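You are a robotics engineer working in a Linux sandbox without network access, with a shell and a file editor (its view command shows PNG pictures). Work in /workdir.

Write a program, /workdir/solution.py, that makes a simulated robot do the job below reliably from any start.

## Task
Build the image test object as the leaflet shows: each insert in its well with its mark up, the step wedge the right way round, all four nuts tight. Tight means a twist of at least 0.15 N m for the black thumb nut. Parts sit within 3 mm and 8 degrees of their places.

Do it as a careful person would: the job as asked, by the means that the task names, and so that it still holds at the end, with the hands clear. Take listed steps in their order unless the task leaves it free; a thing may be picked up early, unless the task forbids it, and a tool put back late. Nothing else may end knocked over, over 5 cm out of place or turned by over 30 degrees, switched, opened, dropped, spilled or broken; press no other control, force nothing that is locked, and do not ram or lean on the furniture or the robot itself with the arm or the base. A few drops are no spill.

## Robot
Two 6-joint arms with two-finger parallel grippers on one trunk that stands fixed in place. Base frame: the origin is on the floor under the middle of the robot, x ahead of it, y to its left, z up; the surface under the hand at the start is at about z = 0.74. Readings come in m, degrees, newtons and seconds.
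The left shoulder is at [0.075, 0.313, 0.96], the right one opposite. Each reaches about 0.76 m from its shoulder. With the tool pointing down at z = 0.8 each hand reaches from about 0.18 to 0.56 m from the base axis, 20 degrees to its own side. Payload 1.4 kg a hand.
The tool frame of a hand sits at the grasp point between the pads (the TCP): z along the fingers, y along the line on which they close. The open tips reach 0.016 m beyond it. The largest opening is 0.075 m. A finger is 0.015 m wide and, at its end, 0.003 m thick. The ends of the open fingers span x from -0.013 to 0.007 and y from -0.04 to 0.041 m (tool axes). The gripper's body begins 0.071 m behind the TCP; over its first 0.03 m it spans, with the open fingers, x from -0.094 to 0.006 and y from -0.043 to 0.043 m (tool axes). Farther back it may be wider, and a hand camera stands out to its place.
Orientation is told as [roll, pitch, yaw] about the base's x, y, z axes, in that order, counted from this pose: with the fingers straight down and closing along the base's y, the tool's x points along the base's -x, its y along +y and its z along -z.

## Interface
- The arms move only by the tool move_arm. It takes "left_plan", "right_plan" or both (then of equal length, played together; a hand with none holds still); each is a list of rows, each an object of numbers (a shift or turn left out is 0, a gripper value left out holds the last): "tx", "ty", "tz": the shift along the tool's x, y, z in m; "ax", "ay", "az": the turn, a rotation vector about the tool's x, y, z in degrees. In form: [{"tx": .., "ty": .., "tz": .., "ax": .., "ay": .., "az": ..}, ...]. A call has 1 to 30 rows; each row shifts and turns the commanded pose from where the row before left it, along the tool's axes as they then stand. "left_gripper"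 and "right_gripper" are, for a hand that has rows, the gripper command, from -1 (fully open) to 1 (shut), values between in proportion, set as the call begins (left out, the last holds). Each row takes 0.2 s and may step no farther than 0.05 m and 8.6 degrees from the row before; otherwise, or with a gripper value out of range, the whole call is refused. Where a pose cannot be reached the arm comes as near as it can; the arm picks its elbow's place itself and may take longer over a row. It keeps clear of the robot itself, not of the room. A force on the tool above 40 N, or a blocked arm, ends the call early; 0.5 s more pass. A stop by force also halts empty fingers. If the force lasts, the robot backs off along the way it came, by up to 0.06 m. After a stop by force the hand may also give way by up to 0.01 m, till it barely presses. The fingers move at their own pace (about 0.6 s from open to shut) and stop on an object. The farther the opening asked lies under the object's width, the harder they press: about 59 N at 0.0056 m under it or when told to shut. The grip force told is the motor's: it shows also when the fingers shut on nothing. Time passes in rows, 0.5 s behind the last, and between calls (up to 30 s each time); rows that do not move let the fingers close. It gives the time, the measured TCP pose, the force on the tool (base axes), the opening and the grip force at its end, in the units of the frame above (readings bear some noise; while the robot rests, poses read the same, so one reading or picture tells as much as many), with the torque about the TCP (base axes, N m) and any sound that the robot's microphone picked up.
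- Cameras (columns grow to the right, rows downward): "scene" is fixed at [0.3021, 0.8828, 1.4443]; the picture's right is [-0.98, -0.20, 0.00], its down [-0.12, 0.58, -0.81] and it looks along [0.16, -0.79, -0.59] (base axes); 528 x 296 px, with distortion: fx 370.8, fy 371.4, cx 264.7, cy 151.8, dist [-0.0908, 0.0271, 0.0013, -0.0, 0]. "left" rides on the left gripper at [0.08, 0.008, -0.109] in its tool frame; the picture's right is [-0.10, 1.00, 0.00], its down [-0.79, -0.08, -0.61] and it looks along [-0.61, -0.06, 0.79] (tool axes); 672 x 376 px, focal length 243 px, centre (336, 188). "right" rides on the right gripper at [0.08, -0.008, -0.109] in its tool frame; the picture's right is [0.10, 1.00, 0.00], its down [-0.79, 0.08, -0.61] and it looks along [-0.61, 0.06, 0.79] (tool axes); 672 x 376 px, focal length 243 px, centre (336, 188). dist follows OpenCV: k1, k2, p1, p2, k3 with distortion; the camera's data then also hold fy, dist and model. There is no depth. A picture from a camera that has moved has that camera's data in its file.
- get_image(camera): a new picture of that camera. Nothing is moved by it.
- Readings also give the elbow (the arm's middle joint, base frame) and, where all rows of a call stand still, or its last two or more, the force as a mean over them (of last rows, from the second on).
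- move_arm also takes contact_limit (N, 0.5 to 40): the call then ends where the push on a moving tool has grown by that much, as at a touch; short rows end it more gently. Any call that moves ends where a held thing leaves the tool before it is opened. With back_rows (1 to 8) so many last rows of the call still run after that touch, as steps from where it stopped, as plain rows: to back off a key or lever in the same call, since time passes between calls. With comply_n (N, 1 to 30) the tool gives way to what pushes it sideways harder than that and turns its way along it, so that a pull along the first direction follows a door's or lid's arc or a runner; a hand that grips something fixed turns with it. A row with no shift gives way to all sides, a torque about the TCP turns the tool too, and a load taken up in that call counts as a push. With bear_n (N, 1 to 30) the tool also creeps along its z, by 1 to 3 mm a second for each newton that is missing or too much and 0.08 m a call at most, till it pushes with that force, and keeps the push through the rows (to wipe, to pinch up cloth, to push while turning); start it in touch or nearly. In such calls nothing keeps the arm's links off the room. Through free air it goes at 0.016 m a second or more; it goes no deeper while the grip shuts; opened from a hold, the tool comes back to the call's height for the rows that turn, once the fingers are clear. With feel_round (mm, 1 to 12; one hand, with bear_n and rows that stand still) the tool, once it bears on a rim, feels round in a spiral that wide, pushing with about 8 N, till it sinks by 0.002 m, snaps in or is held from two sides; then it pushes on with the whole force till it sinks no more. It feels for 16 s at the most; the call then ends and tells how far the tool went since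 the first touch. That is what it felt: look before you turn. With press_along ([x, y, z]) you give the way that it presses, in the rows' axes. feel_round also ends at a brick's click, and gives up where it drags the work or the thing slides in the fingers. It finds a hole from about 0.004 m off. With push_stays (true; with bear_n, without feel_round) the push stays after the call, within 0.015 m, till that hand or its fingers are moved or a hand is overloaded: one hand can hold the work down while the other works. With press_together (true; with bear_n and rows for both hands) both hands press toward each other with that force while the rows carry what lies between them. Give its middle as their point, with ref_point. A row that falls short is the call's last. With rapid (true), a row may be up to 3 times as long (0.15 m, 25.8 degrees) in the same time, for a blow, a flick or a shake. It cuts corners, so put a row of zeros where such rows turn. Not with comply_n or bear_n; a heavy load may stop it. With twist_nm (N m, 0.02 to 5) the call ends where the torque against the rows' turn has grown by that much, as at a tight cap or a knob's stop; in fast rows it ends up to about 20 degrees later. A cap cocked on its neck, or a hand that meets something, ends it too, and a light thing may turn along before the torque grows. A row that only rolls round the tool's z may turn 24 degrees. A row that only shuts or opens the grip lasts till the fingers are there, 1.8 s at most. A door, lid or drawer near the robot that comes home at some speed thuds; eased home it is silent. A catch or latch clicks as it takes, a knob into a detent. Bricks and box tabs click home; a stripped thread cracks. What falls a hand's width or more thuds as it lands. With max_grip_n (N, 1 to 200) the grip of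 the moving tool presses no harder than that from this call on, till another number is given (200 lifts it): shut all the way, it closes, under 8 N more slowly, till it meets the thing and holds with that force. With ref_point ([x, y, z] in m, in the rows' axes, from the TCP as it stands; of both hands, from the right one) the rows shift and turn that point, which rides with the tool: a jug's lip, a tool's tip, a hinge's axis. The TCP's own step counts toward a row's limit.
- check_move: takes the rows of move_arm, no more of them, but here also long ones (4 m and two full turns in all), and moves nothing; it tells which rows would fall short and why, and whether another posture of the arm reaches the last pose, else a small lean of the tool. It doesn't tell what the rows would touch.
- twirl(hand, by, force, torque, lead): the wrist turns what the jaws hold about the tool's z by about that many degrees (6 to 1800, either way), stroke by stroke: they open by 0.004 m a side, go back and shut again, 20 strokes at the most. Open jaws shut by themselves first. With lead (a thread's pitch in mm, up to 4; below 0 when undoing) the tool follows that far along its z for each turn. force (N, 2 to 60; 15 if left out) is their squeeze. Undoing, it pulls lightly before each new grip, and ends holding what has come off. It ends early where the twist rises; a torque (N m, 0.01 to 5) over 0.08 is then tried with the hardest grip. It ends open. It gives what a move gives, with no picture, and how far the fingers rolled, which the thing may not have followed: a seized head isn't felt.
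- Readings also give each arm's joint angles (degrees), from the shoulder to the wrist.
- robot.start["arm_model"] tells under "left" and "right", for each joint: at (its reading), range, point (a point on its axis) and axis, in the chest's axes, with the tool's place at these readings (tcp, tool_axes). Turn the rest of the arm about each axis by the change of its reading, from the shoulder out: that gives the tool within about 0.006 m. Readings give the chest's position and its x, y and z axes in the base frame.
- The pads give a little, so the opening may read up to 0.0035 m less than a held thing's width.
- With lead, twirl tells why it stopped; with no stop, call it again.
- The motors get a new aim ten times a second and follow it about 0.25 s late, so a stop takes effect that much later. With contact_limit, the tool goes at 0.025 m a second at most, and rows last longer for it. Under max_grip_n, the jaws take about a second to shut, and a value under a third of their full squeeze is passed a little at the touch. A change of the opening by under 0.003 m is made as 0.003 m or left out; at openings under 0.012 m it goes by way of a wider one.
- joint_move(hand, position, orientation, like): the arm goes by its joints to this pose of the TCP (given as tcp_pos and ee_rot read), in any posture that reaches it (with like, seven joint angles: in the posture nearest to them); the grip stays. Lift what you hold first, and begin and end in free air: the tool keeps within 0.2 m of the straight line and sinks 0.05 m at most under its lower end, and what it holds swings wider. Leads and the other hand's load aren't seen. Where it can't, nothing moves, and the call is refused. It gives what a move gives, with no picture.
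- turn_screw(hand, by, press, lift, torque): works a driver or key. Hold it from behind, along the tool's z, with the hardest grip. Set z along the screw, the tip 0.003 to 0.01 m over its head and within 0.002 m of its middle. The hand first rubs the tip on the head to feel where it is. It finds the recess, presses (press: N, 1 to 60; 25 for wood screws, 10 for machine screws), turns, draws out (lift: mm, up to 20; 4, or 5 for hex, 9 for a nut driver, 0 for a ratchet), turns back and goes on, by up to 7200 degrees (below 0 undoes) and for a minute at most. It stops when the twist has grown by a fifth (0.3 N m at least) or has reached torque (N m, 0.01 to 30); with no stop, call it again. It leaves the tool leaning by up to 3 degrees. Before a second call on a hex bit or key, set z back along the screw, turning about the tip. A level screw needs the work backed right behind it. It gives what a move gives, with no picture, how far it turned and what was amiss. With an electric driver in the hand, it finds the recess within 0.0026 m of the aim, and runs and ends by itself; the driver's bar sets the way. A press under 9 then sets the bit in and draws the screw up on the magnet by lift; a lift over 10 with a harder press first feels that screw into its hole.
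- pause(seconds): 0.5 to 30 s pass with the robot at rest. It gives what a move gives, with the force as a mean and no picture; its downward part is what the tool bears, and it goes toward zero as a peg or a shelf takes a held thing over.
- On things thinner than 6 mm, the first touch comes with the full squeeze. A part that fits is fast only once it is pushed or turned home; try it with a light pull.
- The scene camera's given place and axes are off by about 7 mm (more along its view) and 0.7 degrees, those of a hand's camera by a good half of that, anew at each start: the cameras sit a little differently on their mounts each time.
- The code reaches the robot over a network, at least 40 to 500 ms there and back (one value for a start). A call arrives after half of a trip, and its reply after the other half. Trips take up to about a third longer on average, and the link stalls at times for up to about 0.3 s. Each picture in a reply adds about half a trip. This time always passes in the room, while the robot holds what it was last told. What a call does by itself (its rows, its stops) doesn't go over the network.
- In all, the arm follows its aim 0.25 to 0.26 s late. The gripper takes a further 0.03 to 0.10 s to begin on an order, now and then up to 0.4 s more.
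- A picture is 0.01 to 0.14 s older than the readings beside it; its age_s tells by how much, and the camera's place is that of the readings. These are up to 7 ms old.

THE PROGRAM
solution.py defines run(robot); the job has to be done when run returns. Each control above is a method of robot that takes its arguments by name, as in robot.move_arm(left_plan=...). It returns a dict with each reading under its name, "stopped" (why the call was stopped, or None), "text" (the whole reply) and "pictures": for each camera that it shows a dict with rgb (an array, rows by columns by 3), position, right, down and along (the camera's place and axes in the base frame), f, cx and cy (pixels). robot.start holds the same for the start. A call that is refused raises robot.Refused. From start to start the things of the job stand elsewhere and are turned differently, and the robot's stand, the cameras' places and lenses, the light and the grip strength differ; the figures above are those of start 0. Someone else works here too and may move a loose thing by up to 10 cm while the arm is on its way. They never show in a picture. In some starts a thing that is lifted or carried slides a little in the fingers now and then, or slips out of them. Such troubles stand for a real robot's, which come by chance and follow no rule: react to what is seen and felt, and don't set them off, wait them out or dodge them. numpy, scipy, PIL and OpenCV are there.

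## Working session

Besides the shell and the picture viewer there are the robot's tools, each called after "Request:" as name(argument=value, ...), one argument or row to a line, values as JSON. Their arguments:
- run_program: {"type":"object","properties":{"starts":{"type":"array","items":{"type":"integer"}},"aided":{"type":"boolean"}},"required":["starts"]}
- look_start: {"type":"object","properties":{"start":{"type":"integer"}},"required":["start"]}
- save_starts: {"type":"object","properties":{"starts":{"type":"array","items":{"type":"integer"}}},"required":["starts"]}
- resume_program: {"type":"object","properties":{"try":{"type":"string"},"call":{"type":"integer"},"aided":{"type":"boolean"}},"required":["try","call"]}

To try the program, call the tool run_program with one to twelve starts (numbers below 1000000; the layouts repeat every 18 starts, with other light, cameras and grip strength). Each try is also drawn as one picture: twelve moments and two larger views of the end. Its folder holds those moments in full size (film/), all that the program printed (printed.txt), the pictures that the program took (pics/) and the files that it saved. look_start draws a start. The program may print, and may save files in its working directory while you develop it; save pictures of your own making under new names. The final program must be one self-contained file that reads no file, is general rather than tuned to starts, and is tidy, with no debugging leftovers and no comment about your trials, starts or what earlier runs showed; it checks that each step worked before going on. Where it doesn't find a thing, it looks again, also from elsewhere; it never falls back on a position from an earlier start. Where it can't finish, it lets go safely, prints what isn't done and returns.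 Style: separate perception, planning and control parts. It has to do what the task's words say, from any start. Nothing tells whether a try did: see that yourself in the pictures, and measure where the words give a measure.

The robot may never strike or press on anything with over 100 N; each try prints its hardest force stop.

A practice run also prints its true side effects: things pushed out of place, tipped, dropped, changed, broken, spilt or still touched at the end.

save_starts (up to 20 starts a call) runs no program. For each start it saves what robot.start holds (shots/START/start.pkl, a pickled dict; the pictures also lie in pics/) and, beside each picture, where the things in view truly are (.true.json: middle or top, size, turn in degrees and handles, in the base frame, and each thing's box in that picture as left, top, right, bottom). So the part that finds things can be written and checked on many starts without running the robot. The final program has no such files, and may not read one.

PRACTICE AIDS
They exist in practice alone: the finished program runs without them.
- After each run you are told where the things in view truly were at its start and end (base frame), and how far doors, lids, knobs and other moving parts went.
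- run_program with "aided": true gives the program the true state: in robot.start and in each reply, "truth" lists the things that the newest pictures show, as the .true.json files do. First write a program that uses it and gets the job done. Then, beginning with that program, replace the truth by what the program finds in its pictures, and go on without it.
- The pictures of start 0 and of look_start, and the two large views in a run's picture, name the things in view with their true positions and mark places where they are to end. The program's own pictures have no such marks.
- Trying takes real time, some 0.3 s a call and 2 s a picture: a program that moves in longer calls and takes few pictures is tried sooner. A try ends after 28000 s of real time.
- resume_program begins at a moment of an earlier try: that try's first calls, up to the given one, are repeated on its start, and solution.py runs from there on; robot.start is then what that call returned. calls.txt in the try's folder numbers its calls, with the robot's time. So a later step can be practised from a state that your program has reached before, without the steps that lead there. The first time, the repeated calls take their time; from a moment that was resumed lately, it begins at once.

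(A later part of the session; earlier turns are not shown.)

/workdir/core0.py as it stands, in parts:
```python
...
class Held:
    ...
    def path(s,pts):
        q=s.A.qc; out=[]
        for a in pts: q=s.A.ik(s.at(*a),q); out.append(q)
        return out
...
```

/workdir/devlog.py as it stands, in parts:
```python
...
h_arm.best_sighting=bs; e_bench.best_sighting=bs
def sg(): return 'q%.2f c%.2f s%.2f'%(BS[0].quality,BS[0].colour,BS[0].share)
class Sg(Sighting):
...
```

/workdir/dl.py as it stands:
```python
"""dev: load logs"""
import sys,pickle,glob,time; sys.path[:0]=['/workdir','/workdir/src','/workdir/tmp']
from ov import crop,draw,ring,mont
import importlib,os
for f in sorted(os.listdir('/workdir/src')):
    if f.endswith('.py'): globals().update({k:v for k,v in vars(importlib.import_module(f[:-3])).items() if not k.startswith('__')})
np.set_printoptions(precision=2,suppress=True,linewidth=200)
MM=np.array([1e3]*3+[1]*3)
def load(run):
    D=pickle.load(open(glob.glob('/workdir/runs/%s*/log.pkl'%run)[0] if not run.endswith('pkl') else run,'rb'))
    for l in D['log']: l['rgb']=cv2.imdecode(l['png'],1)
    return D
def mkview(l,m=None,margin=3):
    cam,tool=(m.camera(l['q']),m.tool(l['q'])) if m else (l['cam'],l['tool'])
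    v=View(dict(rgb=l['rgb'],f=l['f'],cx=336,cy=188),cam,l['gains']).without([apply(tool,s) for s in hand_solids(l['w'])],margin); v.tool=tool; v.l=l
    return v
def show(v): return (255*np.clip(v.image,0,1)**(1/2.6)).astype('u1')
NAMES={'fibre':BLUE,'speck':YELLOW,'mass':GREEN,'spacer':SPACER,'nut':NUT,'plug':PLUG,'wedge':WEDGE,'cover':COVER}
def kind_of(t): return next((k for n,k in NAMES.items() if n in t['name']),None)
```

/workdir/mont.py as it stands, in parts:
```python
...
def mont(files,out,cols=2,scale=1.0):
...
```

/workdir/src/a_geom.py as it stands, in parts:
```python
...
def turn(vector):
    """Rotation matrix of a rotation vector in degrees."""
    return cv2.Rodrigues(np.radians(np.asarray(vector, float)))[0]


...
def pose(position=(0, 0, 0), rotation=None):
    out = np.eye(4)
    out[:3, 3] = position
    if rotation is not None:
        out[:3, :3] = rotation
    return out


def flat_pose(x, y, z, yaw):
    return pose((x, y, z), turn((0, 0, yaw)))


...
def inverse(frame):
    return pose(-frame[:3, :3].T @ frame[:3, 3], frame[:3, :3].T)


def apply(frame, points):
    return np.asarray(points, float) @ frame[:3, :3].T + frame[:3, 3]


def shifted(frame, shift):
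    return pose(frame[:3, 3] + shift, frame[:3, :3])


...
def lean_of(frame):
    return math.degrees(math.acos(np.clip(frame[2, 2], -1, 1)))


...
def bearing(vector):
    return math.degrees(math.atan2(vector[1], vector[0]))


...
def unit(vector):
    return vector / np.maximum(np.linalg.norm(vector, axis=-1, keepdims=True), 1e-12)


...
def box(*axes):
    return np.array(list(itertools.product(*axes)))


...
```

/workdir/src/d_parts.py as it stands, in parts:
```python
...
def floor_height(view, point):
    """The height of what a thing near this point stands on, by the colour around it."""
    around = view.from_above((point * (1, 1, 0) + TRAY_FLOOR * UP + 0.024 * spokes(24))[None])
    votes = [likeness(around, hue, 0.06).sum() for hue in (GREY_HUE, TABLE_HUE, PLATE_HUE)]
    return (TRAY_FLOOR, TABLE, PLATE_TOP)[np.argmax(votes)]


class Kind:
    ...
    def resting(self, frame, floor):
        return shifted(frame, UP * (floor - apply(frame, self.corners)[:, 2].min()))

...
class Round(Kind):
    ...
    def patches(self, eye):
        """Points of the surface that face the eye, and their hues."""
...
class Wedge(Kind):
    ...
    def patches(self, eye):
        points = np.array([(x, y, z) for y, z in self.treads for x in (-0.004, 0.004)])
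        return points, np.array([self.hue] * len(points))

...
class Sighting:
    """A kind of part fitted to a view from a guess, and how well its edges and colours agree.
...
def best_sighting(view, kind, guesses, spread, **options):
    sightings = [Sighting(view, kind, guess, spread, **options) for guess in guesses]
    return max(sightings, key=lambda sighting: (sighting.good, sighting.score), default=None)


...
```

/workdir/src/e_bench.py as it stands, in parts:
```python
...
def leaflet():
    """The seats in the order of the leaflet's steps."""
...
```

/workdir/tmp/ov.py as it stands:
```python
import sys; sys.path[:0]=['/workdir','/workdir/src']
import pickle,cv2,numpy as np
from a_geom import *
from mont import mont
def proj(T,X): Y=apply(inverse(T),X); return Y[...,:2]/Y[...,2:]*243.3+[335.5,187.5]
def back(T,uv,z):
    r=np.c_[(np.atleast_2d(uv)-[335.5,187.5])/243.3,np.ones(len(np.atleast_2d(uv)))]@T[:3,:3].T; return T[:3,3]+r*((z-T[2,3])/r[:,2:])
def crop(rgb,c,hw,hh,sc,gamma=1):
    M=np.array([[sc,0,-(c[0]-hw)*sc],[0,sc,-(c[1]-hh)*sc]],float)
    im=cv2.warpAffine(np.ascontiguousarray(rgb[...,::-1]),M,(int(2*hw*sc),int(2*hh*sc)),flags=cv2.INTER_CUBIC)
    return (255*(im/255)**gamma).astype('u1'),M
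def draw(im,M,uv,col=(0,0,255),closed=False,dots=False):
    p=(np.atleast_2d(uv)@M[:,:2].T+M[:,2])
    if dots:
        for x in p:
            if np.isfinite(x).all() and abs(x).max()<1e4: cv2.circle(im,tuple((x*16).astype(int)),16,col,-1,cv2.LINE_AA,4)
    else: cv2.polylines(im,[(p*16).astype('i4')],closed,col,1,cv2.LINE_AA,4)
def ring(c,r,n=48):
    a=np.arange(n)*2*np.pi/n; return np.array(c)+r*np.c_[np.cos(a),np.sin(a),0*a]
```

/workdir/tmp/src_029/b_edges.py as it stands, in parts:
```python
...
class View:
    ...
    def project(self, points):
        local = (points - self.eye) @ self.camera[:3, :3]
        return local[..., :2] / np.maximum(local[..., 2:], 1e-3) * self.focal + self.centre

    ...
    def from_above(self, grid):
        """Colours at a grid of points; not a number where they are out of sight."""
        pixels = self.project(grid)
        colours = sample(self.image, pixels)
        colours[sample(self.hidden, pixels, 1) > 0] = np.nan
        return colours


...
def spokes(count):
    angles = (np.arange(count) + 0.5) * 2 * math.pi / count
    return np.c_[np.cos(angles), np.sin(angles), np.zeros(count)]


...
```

```bash
cd /workdir && ./lg 030_start2 "grasp|confirm|held|CONTACT|height|searched|PRINT|STOP|sink" 250 | awk -F'[[ ]' '$2>268 && $2<301' | head -70;  python3 - <<'E'
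import sys; sys.path.insert(0,'/workdir')
from dl import *
D=load('030_start2')
print([(l['call'],l['tag'][:7]) for l in D['log'] if 268<l['call']<405])
E
```

```text
[291 637s] searched spacer [(array([49.7, 29.3, 75.3]), 0, np.float64(4.1)), (array([44.5, 35.6, 75.3]), 0, np.float64(2.8)), (array([49.7, 35.9, 75.3]), 0, np.float64(2.3))]
[291 637s] grasp 0 spacer [49.7 29.3 75.3] ('L', 20, False)
[293 642s] confirm spacer True d [-0.6 -0.8 -0.8 0. -0.2 -0.] err [3.4 2.3 -0.6]
[297 652s] held q0.75 c0.97 s0.58 d [0.6 0.1 -0.1 -0. -0.2 0.]
[299 657s] move slide<sink<put 7 miss [-0.5 0.8 2. 0.1 0. -0.1] w15.2 z803.7
[300 660s] move slide<sink<put 5 miss [0.4 0.8 21.6 -0.2 -0.2 0.1] w15.2 z801.3
[(270, 'look_at'), (272, 'look_at'), (274, 'look_at'), (276, 'look_at'), (278, 'look_at'), (281, 'look_at'), (283, 'look_at'), (285, 'look_at'), (287, 'look_at'), (289, 'look_at'), (291, 'look_at'), (293, 'take<fi'), (297, 'find_pl'), (302, 'find_pl'), (307, 'find_pl'), (320, 'look_at'), (322, 'look_at'), (324, 'look_at'), (326, 'take<fi'), (330, 'find_pl'), (337, 'measure'), (339, 'take<fi'), (344, 'look_at'), (346, 'look_at'), (348, 'look_at'), (350, 'take<fi'), (355, 'look_at'), (357, 'look_at'), (359, 'take<fi'), (364, 'look_at'), (366, 'take<fi'), (371, 'look_at'), (373, 'look_at'), (375, 'take<fi'), (383, 'take<fi'), (390, 'look_at'), (392, 'look_at'), (394, 'look_at'), (396, 'take<fi'), (404, 'take<fi')]
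```

```bash
cd /workdir && ./lg 030_start2 "grasp|confirm|held|CONTACT|height|PRINT|STOP|sink" 150 | awk -F'[[ ]' '$2>225 && $2<270' | head -40;  python3 - <<'E'
import sys; sys.path.insert(0,'/workdir')
from dl import *
D=load('030_start2')
print([(l['call'],l['tag'][:7]) for l in D['log'] if 235<l['call']<270])
E
```

```text
[226 495s] move trace<sink<put 30 miss [1.9 -3.6 6.4 -0.9 -0.8 -0.3] w14.1 z812.4
[228 498s] held q0.85 c0.94 s0.51 d [0.1 0. -0.1 0.1 0.2 -0.]
[230 502s] move slide<sink<put 7 miss [2. -3.5 13.2 -1.1 -0.5 -0.1] w14.1 z813.9
[230 502s] CONTACT spacer 0.2
[232 510s] move trace<sink<put 30 miss [2.8 -2.5 7.4 -1. -0.7 -0.2] w14.1 z813.3
[234 513s] held q0.82 c0.96 s0.49 d [-0.1 0. -0.1 0. 0.2 -0.]
[236 518s] move slide<sink<put 7 miss [2.9 -2.7 12. -0.6 -0.7 -0.2] w14.1 z813.3
[236 518s] CONTACT spacer -1.0
[238 526s] move trace<sink<put 30 miss [0.6 -3.1 0.7 -0.7 -0.5 -0.3] w14.1 z806.0
[239 528s] move slide<sink<put 5 miss [2.7 -1.4 5.2 -0.4 -0.3 0.2] w14.1 z783.5
[243 533s] height None q0.51 c0.79 s0.73 true [-10.6 -8.9 1. -0.]
[245 536s] height None q0.25 c0.14 s0.74 true [-10.6 -8.9 1. -0.]
[247 540s] height None q0.48 c0.52 s0.70 true [-10.6 -8.9 1. -0.]
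[247 540s] PRINT Trying again: the spacer is not in its seat.
[(243, 'measure'), (245, 'look_at'), (247, 'look_at'), (252, 'look_at'), (254, 'look_at'), (256, 'look_at'), (258, 'look_at'), (260, 'look_at'), (262, 'look_at'), (264, 'look_at'), (266, 'look_at'), (268, 'look_at')]
```

```bash
cd /workdir && ./lg 030_start2 "grasp|confirm|held|CONTACT|height|PRINT|STOP|sink|plate " 170 | awk -F'[[ ]' '$2>205 && $2<256' | head -50;  ./r v3 030_start2 3 0.8 222 228 234 243 245 247 297 302 337
```

```text
[209 456s] held q0.83 c1.00 s0.40 d [4.5 0.3 2.4 0. 8.4 0.7]
[209 456s] plate find_plate<approach n274 q0.79 d[-0.6 0.4 -0.3 -0.2 -0.2 -0.1] err[4.5 1.6 -0.4 -0.2 0.2 -0.3]
[211 461s] move slide<sink<put 7 miss [-0.5 -0.9 5.8 -0. 0.2 -0.2] w15.5 z782.5
[212 463s] move slide<sink<put 2 miss [-0. 0.1 6.6 0.1 -0. -0.1] w15.5 z782.3
[216 467s] plate measure n302 q0.75 d[0.7 -0.2 -0.4 0.2 -0.1 0.1] err[5.2 1.4 -0.8 0.1 0.1 -0.2]
[216 467s] height 0.3 q0.87 c1.00 s1.00 true [0.3 -4.5 6. 0.]
[216 467s] grasp 0 spacer [48.8 22.6 75.2] ('L', 20, False)
[218 472s] confirm spacer True d [9. 0.1 -0.1 -0. -0.1 0.] err [3.7 2.5 -0.7]
[222 482s] held q0.78 c0.96 s0.49 d [0.3 0.2 0.2 0. 0. -0.]
[222 482s] plate find_plate<approach n132 q0.82 d[1.1 -0.6 0.4 -0.5 0.1 -0.2] err[6.3 0.8 -0.4 -0.4 0.2 -0.4]
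[224 487s] move slide<sink<put 7 miss [2. -2.9 13. -0.8 -0.6 -0.2] w14.1 z814.0
[224 487s] CONTACT spacer -0.0
[226 495s] move trace<sink<put 30 miss [1.9 -3.6 6.4 -0.9 -0.8 -0.3] w14.1 z812.4
[228 498s] held q0.85 c0.94 s0.51 d [0.1 0. -0.1 0.1 0.2 -0.]
[228 498s] plate find_plate<approach n111 q0.82 d[-0.2 -0.1 -0.2 -0. 0. -0.1] err[6.1 0.6 -0.6 -0.5 0.2 -0.5]
[230 502s] move slide<sink<put 7 miss [2. -3.5 13.2 -1.1 -0.5 -0.1] w14.1 z813.9
[230 502s] CONTACT spacer 0.2
[232 510s] move trace<sink<put 30 miss [2.8 -2.5 7.4 -1. -0.7 -0.2] w14.1 z813.3
[234 513s] held q0.82 c0.96 s0.49 d [-0.1 0. -0.1 0. 0.2 -0.]
[234 513s] plate find_plate<approach n127 q0.80 d[-0.1 -0.2 0.6 -0. 0.1 0.1] err[6. 0.5 -0. -0.5 0.3 -0.4]
[236 518s] move slide<sink<put 7 miss [2.9 -2.7 12. -0.6 -0.7 -0.2] w14.1 z813.3
[236 518s] CONTACT spacer -1.0
[238 526s] move trace<sink<put 30 miss [0.6 -3.1 0.7 -0.7 -0.5 -0.3] w14.1 z806.0
[239 528s] move slide<sink<put 5 miss [2.7 -1.4 5.2 -0.4 -0.3 0.2] w14.1 z783.5
[243 533s] plate measure n107 q0.83 d[-0. -0.2 -0.2 -0.1 -0. -0.1] err[6. 0.2 -0.3 -0.6 0.2 -0.5]
[243 533s] height None q0.51 c0.79 s0.73 true [-10.6 -8.9 1. -0.]
[245 536s] plate measure n119 q0.88 d[0.4 -0.3 -0.5 0.3 -0.4 0.2] err[6.4 -0.1 -0.7 -0.3 -0.2 -0.3]
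[245 536s] height None q0.25 c0.14 s0.74 true [-10.6 -8.9 1. -0.]
[247 540s] plate measure n147 q0.76 d[0.5 0.6 1. 0.2 0.8 0.1] err[6.9 0.5 0.3 -0.1 0.6 -0.2]
[247 540s] height None q0.48 c0.52 s0.70 true [-10.6 -8.9 1. -0.]
[247 540s] PRINT Trying again: the spacer is not in its seat.
```

View /workdir/tmp/m.png

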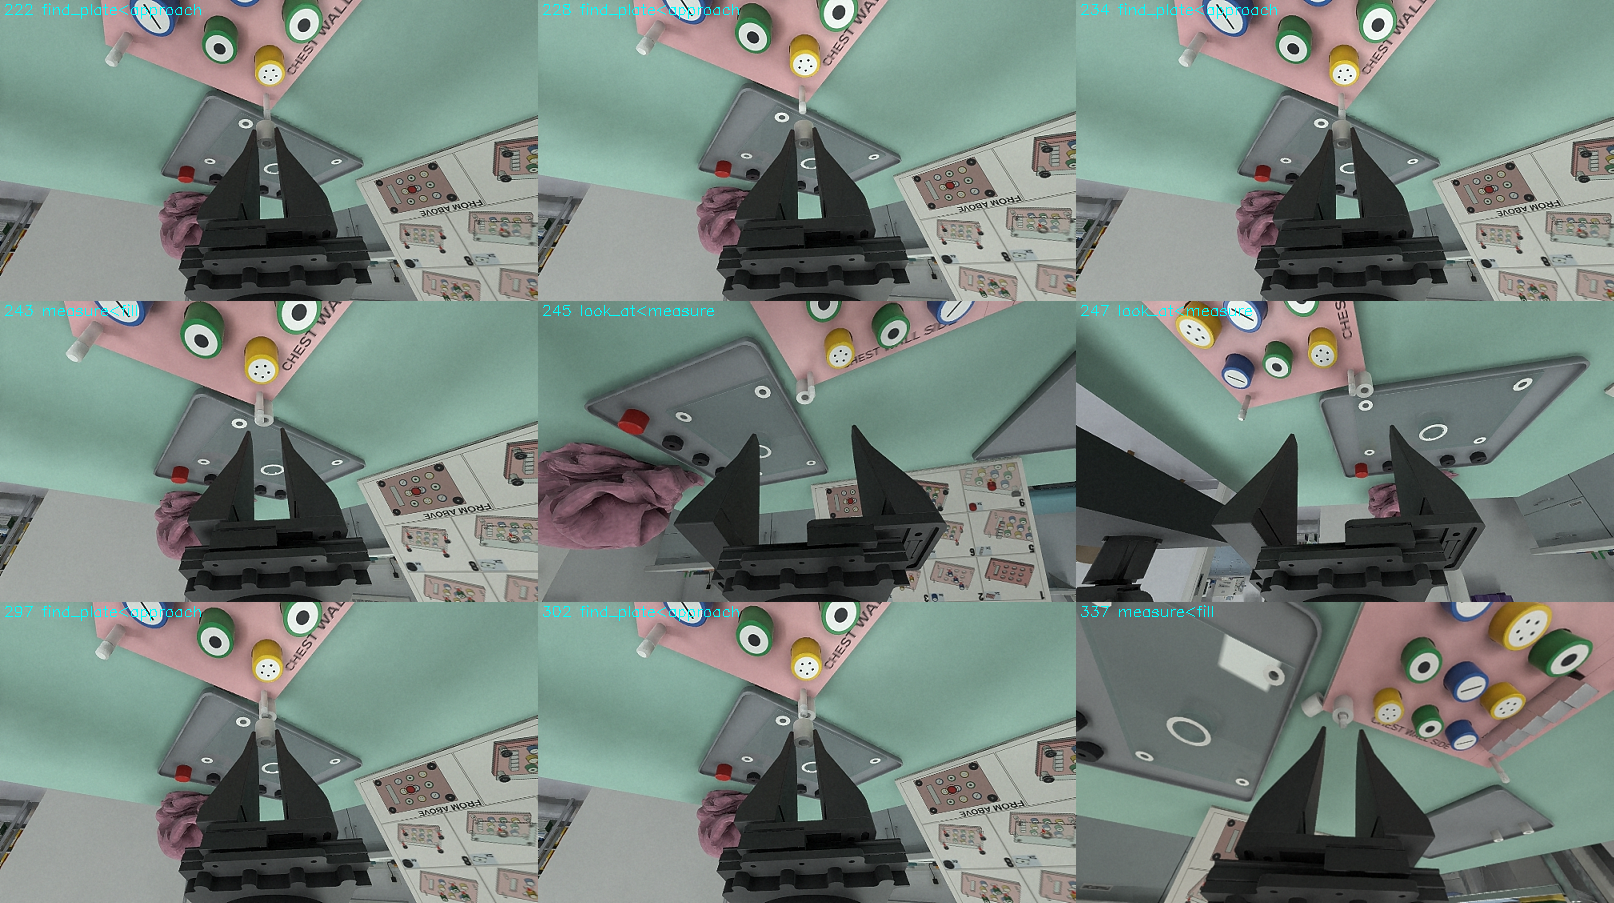

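```bash
cd /workdir && cat > tmp/p1.py <<'E'
from dl import *
# p1 RUN...: relative aiming error of held parts (tool-yaw axes: x away from the camera, y left)
S=leaflet(); K={k.name:k for k in KINDS}
for run in sys.argv[1:]:
  D=load(run); out=[]
  for l in D['log']:
    if not l['held'] or l.get('fit') is None or 'grip2' not in l or not l['truth'] or 'approach' not in l['tag']: continue
    k=K[l['held']]; s=next(s for i,s in enumerate(S) if i not in l['filled']); P=l['tool']@l['grip2']
    tp=[t for t in l['truth'] if 'insert plate' in t['name']]; T=[t for t in l['truth'] if kind_of(t) is k]
    if not tp or not T: continue
    tp=flat_pose(*tp[0]['centre'][:2],PLATE_TOP,tp[0]['yaw']); t=min(T,key=lambda t:np.linalg.norm(t['centre']-P[:3,3]))
    tip=np.r_[s.frame[:2,3],s.frame[2,3]-k.height/2+s.depth]
    e=(P[:3,3]-t['centre'])-(apply(l['fit'],tip)-apply(tp,tip)); ax=turn((0,0,bearing(l['tool'][:3,1])-90))
    if np.linalg.norm(e)<.02: print(run[-6:],l['call'],l['h'][0],k.name[:6],'tilt %.0f'%(180-lean_of(l['tool'])),'err',np.round(ax.T@e*1e3,1),'lean %.1f'%lean_of(P), {a:b for a,b in t.items() if a not in('centre','name','box','size','yaw')} if k is SPACER else '')
E
./r p1 030_start1 030_start2 030_start3 030_start4 | grep -E "spacer|nut"
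```

```text
start1 264 l spacer tilt 0 err [-0.5 -0.2  0.5] lean 0.5 {'tilt': 0, 'foot_top_z': [0.799, 0.817]}
start1 277 l spacer tilt 20 err [-0.9 -0.9 -0.3] lean 0.2 {'tilt': 0, 'foot_top_z': [0.798, 0.816]}
start1 305 l spacer tilt 1 err [-1.2  0.1  1.2] lean 0.5 {'tilt': 1, 'foot_top_z': [0.799, 0.817]}
start2 222 l spacer tilt 20 err [-1.2  0.8  0.8] lean 0.1 {'tilt': 0, 'foot_top_z': [0.798, 0.815]}
start2 228 l spacer tilt 20 err [-1.4  0.9  0.2] lean 0.7 {'tilt': 0, 'foot_top_z': [0.802, 0.82]}
start2 234 l spacer tilt 20 err [-0.7  0.7  0.4] lean 0.8 {'tilt': 1, 'foot_top_z': [0.797, 0.815]}
start2 297 l spacer tilt 20 err [-1.2  1.   0.2] lean 0.3 {'tilt': 0, 'foot_top_z': [0.798, 0.815]}
start2 302 l spacer tilt 20 err [-1.3  1.1  0.5] lean 0.8 {'tilt': 1, 'foot_top_z': [0.799, 0.817]}
start2 307 l spacer tilt 19 err [-1.4  1.3  0.8] lean 0.6 {'tilt': 1, 'foot_top_z': [0.794, 0.812]}
start2 330 r spacer tilt 10 err [-1.9  0.1  0.2] lean 0.8 {'tilt': 1, 'foot_top_z': [0.797, 0.815]}
start2 427 r spacer tilt 0 err [1.2 0.1 0.8] lean 0.7 {'tilt': 179, 'foot_top_z': [0.798, 0.815]}
start2 433 r spacer tilt 1 err [0.7 0.2 0.4] lean 0.3 {'tilt': 179, 'foot_top_z': [0.8, 0.818]}
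start2 447 l spacer tilt 0 err [-1.2  0.8  0.9] lean 0.4 {'tilt': 0, 'foot_top_z': [0.799, 0.816]}
start2 460 l spacer tilt 1 err [0.1 0.9 0.9] lean 0.6 {'tilt': 1, 'foot_top_z': [0.797, 0.815]}
start2 833 l nut tilt 0 err [-2.2 -1.   1.8] lean 0.8 
start3 225 l spacer tilt 10 err [-0.5 -0.6 -0.7] lean 0.7 {'tilt': 0, 'foot_top_z': [0.797, 0.814]}
start3 231 l spacer tilt 11 err [-0.9 -0.3  0.2] lean 0.5 {'tilt': 1, 'foot_top_z': [0.795, 0.813]}
start3 246 l spacer tilt 1 err [-1.   0.3  1.9] lean 0.7 {'tilt': 1, 'foot_top_z': [0.799, 0.817]}
start3 276 l spacer tilt 1 err [-0.4 -0.5 -0.1] lean 0.8 {'tilt': 1, 'foot_top_z': [0.8, 0.818]}
start4 299 l spacer tilt 20 err [-0.5 -1.  -0.3] lean 0.6 {'tilt': 1, 'foot_top_z': [0.799, 0.817]}
start4 314 l spacer tilt 1 err [-0.9  0.3  2.1] lean 1.1 {'tilt': 2, 'foot_top_z': [0.797, 0.815]}
start4 342 l spacer tilt 1 err [0.3 0.3 0.9] lean 1.0 {'tilt': 1, 'foot_top_z': [0.799, 0.817]}
```

```bash
cd /workdir && ./r p1 030_start1 030_start2 030_start3 030_start4 | grep -vE "spacer|nut" | awk '{printf "%s  |", $0; if (NR%2==0) print ""}' | sed 's/start/s/g; s/  */ /g; s/lean [0-9.]*//g'; echo; for r in 1 2 3 4; do grep -c "move slide<sink<put [5-9] miss" runs/030_start$r/dev.txt;  grep CONTACT runs/030_start$r/dev.txt | grep -v nut | tr -s ' ' | tr '\n' ';'; echo; done
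```

```text
s1 78 l blue i tilt 0 err [ 0.7 -0.5 -1.5]  |s1 93 l blue i tilt 30 err [ 2.1 -0.2 -1.9]  |
s1 128 l blue i tilt 1 err [ 0.1 -0.6 -1.6]  |s1 148 l yellow tilt 1 err [ 0.1 -0.9 -1.5]  |
s1 160 l yellow tilt 20 err [ 1.8 -0.1 -2.2]  |s1 172 l yellow tilt 30 err [ 2.5 -0.9 -1.9]  |
s1 184 l green tilt 20 err [ 1.8 -0.6 -1.6]  |s1 197 l green tilt 1 err [ 0.2 -0.8 -1.5]  |
s1 209 l green tilt 30 err [ 4.3 -0.5 -2.6]  |s1 223 l step w tilt 0 err [-16.3 0.4 -3.4]  |
s1 229 l step w tilt 1 err [-17.9 -0.3 0. ]  |s1 235 l step w tilt 0 err [-17.2 0.7 -0.6]  |
s1 252 l step w tilt 1 err [-0.8 0. 0.1]  |s1 330 r cover tilt 0 err [-0.2 -0.4 -1.1]  |
s1 697 r red pl tilt 1 err [ 2.1 0.2 -3.7]  |s2 76 l blue i tilt 1 err [ 0.7 0.7 -0.4]  |
s2 88 l blue i tilt 30 err [ 2.5 -1.1 -1.8]  |s2 100 l blue i tilt 20 err [ 1.4 -0.6 -1.7]  |
s2 114 l yellow tilt 0 err [ 1. 0.2 -0.1]  |s2 129 l yellow tilt 20 err [-1.6 0.5 -0. ]  |
s2 135 l yellow tilt 22 err [-0.4 1.1 0. ]  |s2 141 l yellow tilt 22 err [-1.1 0.2 -0.7]  |
s2 155 l yellow tilt 30 err [ 0. 0.6 -0.1]  |s2 167 l green tilt 19 err [ 1.6 -0.7 -1.6]  |
s2 179 l green tilt 0 err [-0.1 0.1 -0.7]  |s2 191 l green tilt 29 err [ 2. 0.4 -2.1]  |
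s2 209 l step w tilt 1 err [-4.6 -0.7 -2.7]  |s2 474 r cover tilt 1 err [ 0.8 0.6 -0.3]  |
s3 86 l blue i tilt 0 err [ 0.8 0.4 -1.5]  |s3 99 l blue i tilt 30 err [ 1.5 0.5 -1.5]  |
s3 111 l blue i tilt 20 err [ 1.5 -0.4 -2.1]  |s3 117 l blue i tilt 21 err [ 0.8 0.4 -1.1]  |
s3 141 l yellow tilt 0 err [ 1.3 -0.3 -1.5]  |s3 153 l yellow tilt 20 err [ 0.4 0.5 -1.3]  |
s3 165 l yellow tilt 30 err [ 0.5 -0.2 -0.3]  |s3 177 l green tilt 21 err [ 1.6 -0.1 -2.7]  |
s3 189 l green tilt 0 err [ 0.9 0.2 -1.1]  |s3 201 l green tilt 30 err [ 2.2 -0.7 -2.3]  |
s3 213 l step w tilt 0 err [0.6 0.5 0.1]  |s3 300 r cover tilt 1 err [-0.7 0.7 0.2]  |
s4 81 l blue i tilt 9 err [ 0.3 0. -2.2]  |s4 93 l blue i tilt 30 err [ 2.1 -0.6 -1.5]  |
s4 105 l blue i tilt 20 err [ 1.9 -1. -1.9]  |s4 207 l yellow tilt 0 err [ 0.2 0.1 -1.3]  |
s4 219 l yellow tilt 20 err [ 1.8 0.3 -2.5]  |s4 231 l yellow tilt 29 err [ 1.5 -0.9 -1.5]  |
s4 243 l green tilt 20 err [ 1.3 0.3 -2.6]  |s4 255 l green tilt 30 err [ 3.5 -0.6 -2.3]  |
s4 261 l green tilt 33 err [ 2.1 -0.5 -2.1]  |s4 273 l green tilt 10 err [ 1.9 -0.3 -2.6]  |
s4 287 l step w tilt 1 err [ 0.1 -0.6 0.4]  |s4 368 r cover tilt 20 err [ 0.2 -0.8 0.4]  |

21
[80 182s] CONTACT blue insert -2.6;[225 535s] CONTACT step wedge -2.5;[231 552s] CONTACT step wedge -0.1;[237 569s] CONTACT step wedge -0.1;
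29
[102 217s] CONTACT blue insert -2.4;[131 286s] CONTACT yellow insert 0.0;[137 302s] CONTACT yellow insert -0.4;[224 487s] CONTACT spacer -0.0;[230 502s] CONTACT spacer 0.2;[236 518s] CONTACT spacer -1.0;[309 677s] CONTACT spacer -0.7;[429 939s] CONTACT spacer 0.5;
20
[113 230s] CONTACT blue insert -1.5;[119 244s] CONTACT blue insert -1.8;[227 462s] CONTACT spacer -1.1;[261 531s] CONTACT spacer -1.6;[302 614s] CONTACT cover -0.4;
18
[257 563s] CONTACT green insert -2.3;[275 605s] CONTACT green insert -3.2;
```

```bash
cd /workdir && cat > tmp/p2.py <<'E'
from dl import *
# p2 RUN...: prior and posterior error of held parts in the camera's frame (along sight, across in the pad plane, sideways)
S=leaflet(); K={k.name:k for k in KINDS}; R={}
for run in sys.argv[1:]:
  D=load(run); last=-99
  for l in D['log']:
    if not l['held'] or l.get('fit') is None or 'grip2' not in l or not l['truth'] or 'approach' not in l['tag']: continue
    again=l['call']-last<9; last=l['call']
    k=K[l['held']]; s=next(s for i,s in enumerate(S) if i not in l['filled'])
    tp=[t for t in l['truth'] if 'insert plate' in t['name']]; T=[t for t in l['truth'] if kind_of(t) is k]
    if not tp or not T or again: continue
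    tp=flat_pose(*tp[0]['centre'][:2],PLATE_TOP,tp[0]['yaw']); P=l['tool']@l['grip2']; t=min(T,key=lambda t:np.linalg.norm(t['centre']-P[:3,3]))
    tip=np.r_[s.frame[:2,3],s.frame[2,3]-k.height/2+s.depth]; off=apply(l['fit'],tip)-apply(tp,tip)
    a=unit(P[:3,3]-l['cam'][:3,3]); y=l['tool'][:3,1]; a=unit(a-y*(a@y)); ax=np.array([a,np.cross(y,a),y])
    e=[ax@((l['tool']@l[g])[:3,3]-t['centre']-off)*1e3 for g in('grip','grip2')]
    if np.linalg.norm(e[1])>25: continue
    R.setdefault(k.name if not isinstance(k,Insert) else 'insert',[]).append(np.r_[e[0],e[1]])
    if np.linalg.norm(e[0])>3.5: print(run[-6:],l['call'],k.name[:6],'tilt %.0f'%(180-lean_of(l['tool'])),np.round(e[0],1),np.round(e[1],1),'lean %.0f true %s'%(lean_of(P),t['tilt']))
for n,v in R.items():
    v=np.array(v); m=np.median(v,0); print(n,len(v),'median',m,'mad',1.48*np.median(abs(v-m),0))
E
./r p2 030_start1 030_start2 030_start3 030_start4
```

```text
start1 93 blue i tilt 30 [ 4.  -0.5  0.1] [ 2.8  0.6 -0.2] lean 1 true 0
start1 223 step w tilt 0 [-6.2 15.5  0.4] [-6.2 15.5  0.4] lean 0 true 0
start2 155 yellow tilt 30 [-3.4  2.8  0.7] [0.1 0.1 0.6] lean 0 true 0
start4 273 green  tilt 10 [ 2.7  2.3 -0.3] [ 3.2  0.2 -0.3] lean 1 true 0
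insert 36 median [ 0.91  0.31 -0.2   2.1   0.49 -0.26] mad [1.31 0.65 0.54 1.08 0.43 0.66]
step wedge 5 median [-0.36  0.51 -0.07 -0.25  0.59  0.01] mad [1.06 0.35 0.67 0.41 1.74 0.75]
spacer 15 median [-0.52 -0.2   0.15 -0.73  0.37  0.07] mad [1.16 0.85 0.45 0.92 0.66 0.87]
cover 4 median [0.33 0.41 0.03 0.33 0.05 0.08] mad [0.7  1.01 0.46 0.67 0.79 0.77]
red plug 1 median [2.32 0.7  0.13 4.24 0.24 0.24] mad [0. 0. 0. 0. 0. 0.]
nut 1 median [-0.89  0.58 -1.36 -2.74  0.89 -0.98] mad [0. 0. 0. 0. 0. 0.]
```

```bash
cd /workdir && cat > tmp/p3.py <<'E'
from dl import *
import b_edges
S=leaflet(); K={k.name:k for k in KINDS}; cases=[]
for run in sys.argv[1:]:
  D=load(run); last=-99
  for l in D['log']:
    if not l['held'] or l.get('fit') is None or 'grip2' not in l or not l['truth'] or 'approach' not in l['tag']: continue
    again=l['call']-last<9; last=l['call']
    k=K[l['held']]; s=next(s for i,s in enumerate(S) if i not in l['filled'])
    tp=[t for t in l['truth'] if 'insert plate' in t['name']]; T=[t for t in l['truth'] if kind_of(t) is k]
    if not tp or not T or again: continue
    tp=flat_pose(*tp[0]['centre'][:2],PLATE_TOP,tp[0]['yaw']); P=l['tool']@l['grip2']; t=min(T,key=lambda t:np.linalg.norm(t['centre']-P[:3,3]))
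    tip=np.r_[s.frame[:2,3],s.frame[2,3]-k.height/2+s.depth]; true=t['centre']+apply(l['fit'],tip)-apply(tp,tip)
    if np.linalg.norm(true-P[:3,3])<.01: cases.append((l,mkview(l),k,true))
def test(name,spread,bias):
    b_edges.EDGE_BIAS=bias; R={}
    for l,v,k,true in cases:
        guess=l['tool']@l['grip']; axes=turn((0,0,bearing(l['tool'][:3,1])-90)); P=guess
        if spread:
            tr=[Sighting(v,k,guess,spread,axes=axes,start=shifted(guess,axes@(x,0,z))) for x,z in box((0,.003,-.003),(0,-.003))]
            b=max(tr,key=lambda t:t.score); P=b.pose if b.quality>.5 else guess
        R.setdefault(k.name if not isinstance(k,Insert) else 'insert',[]).append(axes.T@(P[:3,3]-true)*1e3)
    print('%-14s'%name,' | '.join('%s %s %s'%(n[:4],np.round(np.mean(v,0),1),np.round(np.std(v,0),1)) for n,v in R.items() if n in('insert','spacer')),[np.round(R[n][0][0],1) for n in('nut','red plug')])
test('prior',None,.15)
test('now',[.002,.0006,.0015,.5,2,3],.15)
for b in (.15,.5):
  for sx,sz in ((.002,.0015),(.0008,.003),(.0005,.003),(.0008,.0015)):
    test('%g %g %g'%(b,sx*1e3,sz*1e3),[sx,.0006,sz,.5,2,3],b)
test('y3',[.0006,.0003,.002,.5,2,3],.5)
E
./r p3 030_start1 030_start2 030_start3 030_start4
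```

```text
prior          inse [ 0.4 -0.1 -0.9] [1.3 0.5 0.8] | spac [-0.1  0.1  0.5] [0.7 0.6 0.9] [np.float64(-1.0), np.float64(0.7)]
now            inse [ 1.3 -0.2 -1.6] [1.1 0.5 0.7] | spac [-0.7  0.1  0.6] [0.7 0.6 0.8] [np.float64(-2.2), np.float64(2.1)]
0.15 2 1.5     inse [ 1.3 -0.2 -1.6] [1.1 0.5 0.7] | spac [-0.7  0.1  0.6] [0.7 0.6 0.8] [np.float64(-2.2), np.float64(2.1)]
0.15 0.8 3     inse [ 0.8 -0.2 -1.2] [1.1 0.5 0.8] | spac [-0.4  0.1  0.2] [0.7 0.6 0.8] [np.float64(-1.9), np.float64(1.6)]
0.15 0.5 3     inse [ 0.6 -0.2 -1. ] [1.2 0.5 1. ] | spac [-0.2  0.1  0. ] [0.7 0.6 0.9] [np.float64(-1.3), np.float64(1.2)]
0.15 0.8 1.5   inse [ 0.8 -0.2 -1.2] [1.1 0.5 0.8] | spac [-0.4  0.1  0.3] [0.7 0.6 0.8] [np.float64(-1.8), np.float64(1.5)]
0.5 2 1.5      inse [ 0.9 -0.2 -1.3] [1.2 0.5 0.8] | spac [-0.5  0.1  0.4] [0.7 0.6 0.8] [np.float64(-2.1), np.float64(1.5)]
0.5 0.8 3      inse [ 0.5 -0.2 -1.1] [1.3 0.5 0.8] | spac [-0.2  0.1  0.1] [0.7 0.6 0.9] [np.float64(-1.6), np.float64(1.0)]
0.5 0.5 3      inse [ 0.5 -0.2 -0.9] [1.3 0.5 1. ] | spac [-0.2  0.1 -0.1] [0.7 0.6 0.9] [np.float64(-1.2), np.float64(0.8)]
0.5 0.8 1.5    inse [ 0.5 -0.2 -1. ] [1.2 0.5 0.9] | spac [-0.3  0.1  0.2] [0.7 0.6 0.8] [np.float64(-1.6), np.float64(1.1)]
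y3             inse [ 0.5 -0.2 -1. ] [1.3 0.5 0.8] | spac [-0.2  0.1  0. ] [0.7 0.6 0.9] [np.float64(-1.3), np.float64(1.0)]
```

```bash
cd /workdir && grep -h "confirm.*False" runs/030*/dev.txt | tr -s ' ' | cut -c1-100 | awk '{print}' | head -40; grep -c . /dev/null; ./lg 030_start1 "grasp|confirm|held|PRINT|STOP|move" 150 | awk -F'[[ ]' '($2>97 && $2<106) || ($2>215 && $2<226)'
```

```text
[136 316s] confirm yellow insert False d [0. 0. 0. 0. 0. 0.] err [-2.5 -2.5 2. ]
[339 748s] confirm spacer False d [0. 0. 0. 0. 0. 0.] err [ 4.9 1.2 -1. ]
[350 774s] confirm spacer False d [0. 0. 0. 0. 0. 0.] err [ 4.3 2.3 -1. ]
[359 791s] confirm spacer False d [0. 0. 0. 0. 0. 0.] err [ 4.8 1.9 -0.5]
[366 804s] confirm spacer False d [0. 0. 0. 0. 0. 0.] err [5.1 0.8 0. ]
[935 1938s] confirm red plug False d [0. 0. 0. 0. 0. 0.] err [ 4.7 0.2 -1.5]
[946 1958s] confirm red plug False d [0. 0. 0. 0. 0. 0.] err [ 3.9 0.6 -2.1]
[957 1979s] confirm red plug False d [0. 0. 0. 0. 0. 0.] err [ 4. 0.7 -1.6]
[968 2000s] confirm red plug False d [0. 0. 0. 0. 0. 0.] err [ 4.1 1.3 -2.2]
[979 2021s] confirm red plug False d [0. 0. 0. 0. 0. 0.] err [ 4.2 0.3 -2.4]
[990 2042s] confirm red plug False d [0. 0. 0. 0. 0. 0.] err [ 4.2 0.6 -2.1]
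[1001 2062s] confirm red plug False d [0. 0. 0. 0. 0. 0.] err [ 4.2 0.4 -2.5]
[1012 2083s] confirm red plug False d [0. 0. 0. 0. 0. 0.] err [ 3.8 0.2 -2.1]
[1023 2104s] confirm red plug False d [0. 0. 0. 0. 0. 0.] err [ 3.9 0.3 -1.2]
[1034 2124s] confirm red plug False d [0. 0. 0. 0. 0. 0.] err [ 4.6 0.3 -2.6]
[1045 2145s] confirm red plug False d [0. 0. 0. 0. 0. 0.] err [ 4.6 0.7 -2.2]
[1056 2166s] confirm red plug False d [0. 0. 0. 0. 0. 0.] err [ 4.5 0.7 -2.4]
[1067 2187s] confirm red plug False d [0. 0. 0. 0. 0. 0.] err [ 4.2 1. -1.9]
[1078 2208s] confirm red plug False d [0. 0. 0. 0. 0. 0.] err [ 4.3 0.9 -2.3]
[128 262s] confirm yellow insert False d [0. 0. 0. 0. 0. 0.] err [-2.4 9.6 0.9]
[575 1127s] confirm nut False d [0. 0. 0. 0. 0. 0.] err [ 14.6 -73.1 1.3]
[113 221s] confirm yellow insert False d [0. 0. 0. 0. 0. 0.] err [2.3 1.8 0.4]
[122 243s] confirm yellow insert False d [0. 0. 0. 0. 0. 0.] err [-0.2 -3.2 0.3]
[139 285s] confirm yellow insert False d [0. 0. 0. 0. 0. 0.] err [-0.2 -3.2 0.3]
[148 307s] confirm yellow insert False d [0. 0. 0. 0. 0. 0.] err [ 0.9 -4.4 -0.4]
[169 358s] confirm yellow insert False d [0. 0. 0. 0. 0. 0.] err [ 0.4 -4. 0.3]
[186 400s] confirm yellow insert False d [0. 0. 0. 0. 0. 0.] err [ 1.1 -3.4 -0.4]
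[564 1220s] confirm nut False d [0. 0. 0. 0. 0. 0.] err None
0
[99 224s] grasp 0 blue [60.2 40.5 75.7] ('L', 20, False)
[100 231s] move travel<take 22 miss [0.9 0.2 1. 0.2 -0.2 -0.] w40.0 z801.2
[101 231s] confirm blue True d [-6.7 -1.5 1. 0. -0.1 1.] err [-2.1 -2.7 0.]
[102 235s] move slide<take 8 miss [1.7 -0.1 4.8 0. -0.5 -0.3] w40.0 z779.9
[104 240s] STOPPED stopped in row 6 (left hand): the held thing left the tool; the commanded pose is now the measured one
[104 240s] PRINT Trying again: stopped in row 6 (left hand): the held thing left the tool; the commanded pose is now the measured one.
[216 513s] move travel<take 28 miss [0.9 -0.4 0.9 -0. -0.2 -0.1] w34.0 z799.7
[217 513s] confirm step wedge True d [-9.1 -18.3 -2.6 -0.2 0. -0.] err [-6.3 -20. -3.7]
[217 513s] grasp 0 step wedge [43.5 28.4 75.4] ('L', 0, False)
[218 517s] move travel<take 6 miss [-0.4 -1.2 -0.3 -0.2 -0. -0.1] w34.0 z795.8
[219 517s] confirm step wedge True d [-0.2 -0.5 0.9 -0.2 -0. -0.1] err [-6.5 -20.6 -2.9]
[220 521s] move slide<take 7 miss [-0.3 0.1 0.2 0.2 0.1 -0.1] w34.0 z770.3
[222 529s] move travel<approach<put 23 miss [-0.9 0.3 2.1 -0.2 0.2 0.2] w15.5 z831.0
[223 529s] held q0.35 c0.90 s0.62 d [0. 0. 0. 0. 0. 0.]
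[224 532s] move slide<put 7 miss [-0.6 1.8 -1.3 0.4 0.3 -0.1] w15.5 z792.0
[225 535s] move slide<sink<put 7 miss [0.6 -0.7 10.5 -0.1 -0.2 0.1] w15.5 z786.8
```

```bash
cd /workdir && cat > tmp/c1.py <<'E'
from dl import *
# c1 hw,hh,sc RUN:call:kind ...: best fit near the tool with its figures
K={k.name.split()[0][:4]:k for k in KINDS}; hw,hh,sc=map(float,sys.argv[1].split(',')); ims=[]; DS={}
for a in sys.argv[2:]:
    run,call,kn=a.split(':'); D=DS.get(run) or DS.setdefault(run,load(run)); l=next(l for l in D['log'] if l['call']==int(call)); k=K[kn]; v=mkview(l)
    T=[t for t in l['truth'] or [] if kind_of(t) is k]; c=l['tool'][:3,3]
    tp=[t for t in l['truth'] or [] if 'insert plate' in t['name']]
    t=min(T,key=lambda t:np.linalg.norm(t['centre']-c),default=None)
    P=flat_pose(*t['centre'],t['yaw']) if t else pose((*apply(l['tool'],(0,0,.011))[:2],TRAY_FLOOR+k.height/2))
    if t and k is WEDGE: P=k.resting(P,TRAY_FLOOR)
    g=[shifted(P,s) for s in np.vstack([np.zeros(3),.005*spokes(6),.011*spokes(12)])]
    b=best_sighting(v,k,g,[.006,.006,.001,.3,.3,5]); f=Fit([v],k.shape,b.pose,[.003,.003,.001,.3,.3,3]); m=f.matches[0]
    im,M=crop(show(v),v.project(b.pose[:3,3]),hw,hh,sc); uv=v.project(apply(f.pose,m.local))
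    if len(uv): draw(im,M,uv[f.agree>.5],(0,255,0),dots=True); draw(im,M,uv[f.agree<=.5],(0,0,255),dots=True)
    pts,hues=k.patches(apply(inverse(b.pose),v.eye)); col=v.from_above(apply(b.pose,pts)[None])[0]; sh=(col+5e-4)/(col+5e-4).sum(1,keepdims=True)
    print(a,'q%.2f c%.2f s%.2f'%(b.quality,b.colour,b.share),'floor',floor_height(v,b.pose[:3,3]),'off',(b.pose[:3,3]-P[:3,3])*1e3,'hue',np.nanmedian(sh[:len(sh)//2],0),'lum %.3f'%np.nanmedian(col),'gains',l['gains'])
    cv2.putText(im,'%s'%a[4:],(3,14),0,.5,(255,255,255)); ims.append(im)
mont(ims,'tmp/m.png',max(1,int(1500//(2*hw*sc))),1)
E
./r c1 50,40,3.7 030_start1:136:yell 030_start3:128:yell 030_start4:113:yell 030_start4:122:yell 030_start4:169:yell 030_start2:935:red 030_start4:564:nut 030_start1:217:step
```

```text
030_start1:136:yell q0.56 c1.00 s1.00 floor 0.744 off [-3.92 -3.13 -0.05] hue [0.58 0.4  0.02] lum 0.264 gains [0.98 1.04 0.96]
030_start3:128:yell q0.56 c1.00 s1.00 floor 0.744 off [-6.42  8.91  0.43] hue [0.58 0.4  0.02] lum 0.278 gains [0.93 1.03 1.01]
030_start4:113:yell q0.57 c1.00 s1.00 floor 0.744 off [ 0.13 -4.48 -0.02] hue [0.58 0.4  0.02] lum 0.253 gains [0.98 1.05 0.95]
030_start4:122:yell q0.56 c1.00 s1.00 floor 0.744 off [-0.03 -4.59  0.07] hue [0.58 0.4  0.02] lum 0.314 gains [0.98 1.05 0.95]
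030_start4:169:yell q0.62 c1.00 s1.00 floor 0.744 off [-0.6  -3.79  0.03] hue [0.58 0.4  0.02] lum 0.192 gains [0.98 1.05 0.95]
030_start2:935:red q0.77 c0.62 s1.00 floor 0.744 off [ 2.97  1.47 -0.76] hue [0.9  0.05 0.04] lum 0.002 gains [0.99 1.01 0.99]
030_start4:564:nut q0.48 c1.00 s1.00 floor 0.744 off [ 1.93 -0.15  1.4 ] hue [0.31 0.34 0.35] lum 0.008 gains [0.89 1.06 1.02]
030_start1:217:step q0.85 c1.00 s0.90 floor 0.744 off [-6.39 -5.66 -0.74] hue [0.32 0.35 0.33] lum 0.236 gains [0.98 1.04 0.96]
```

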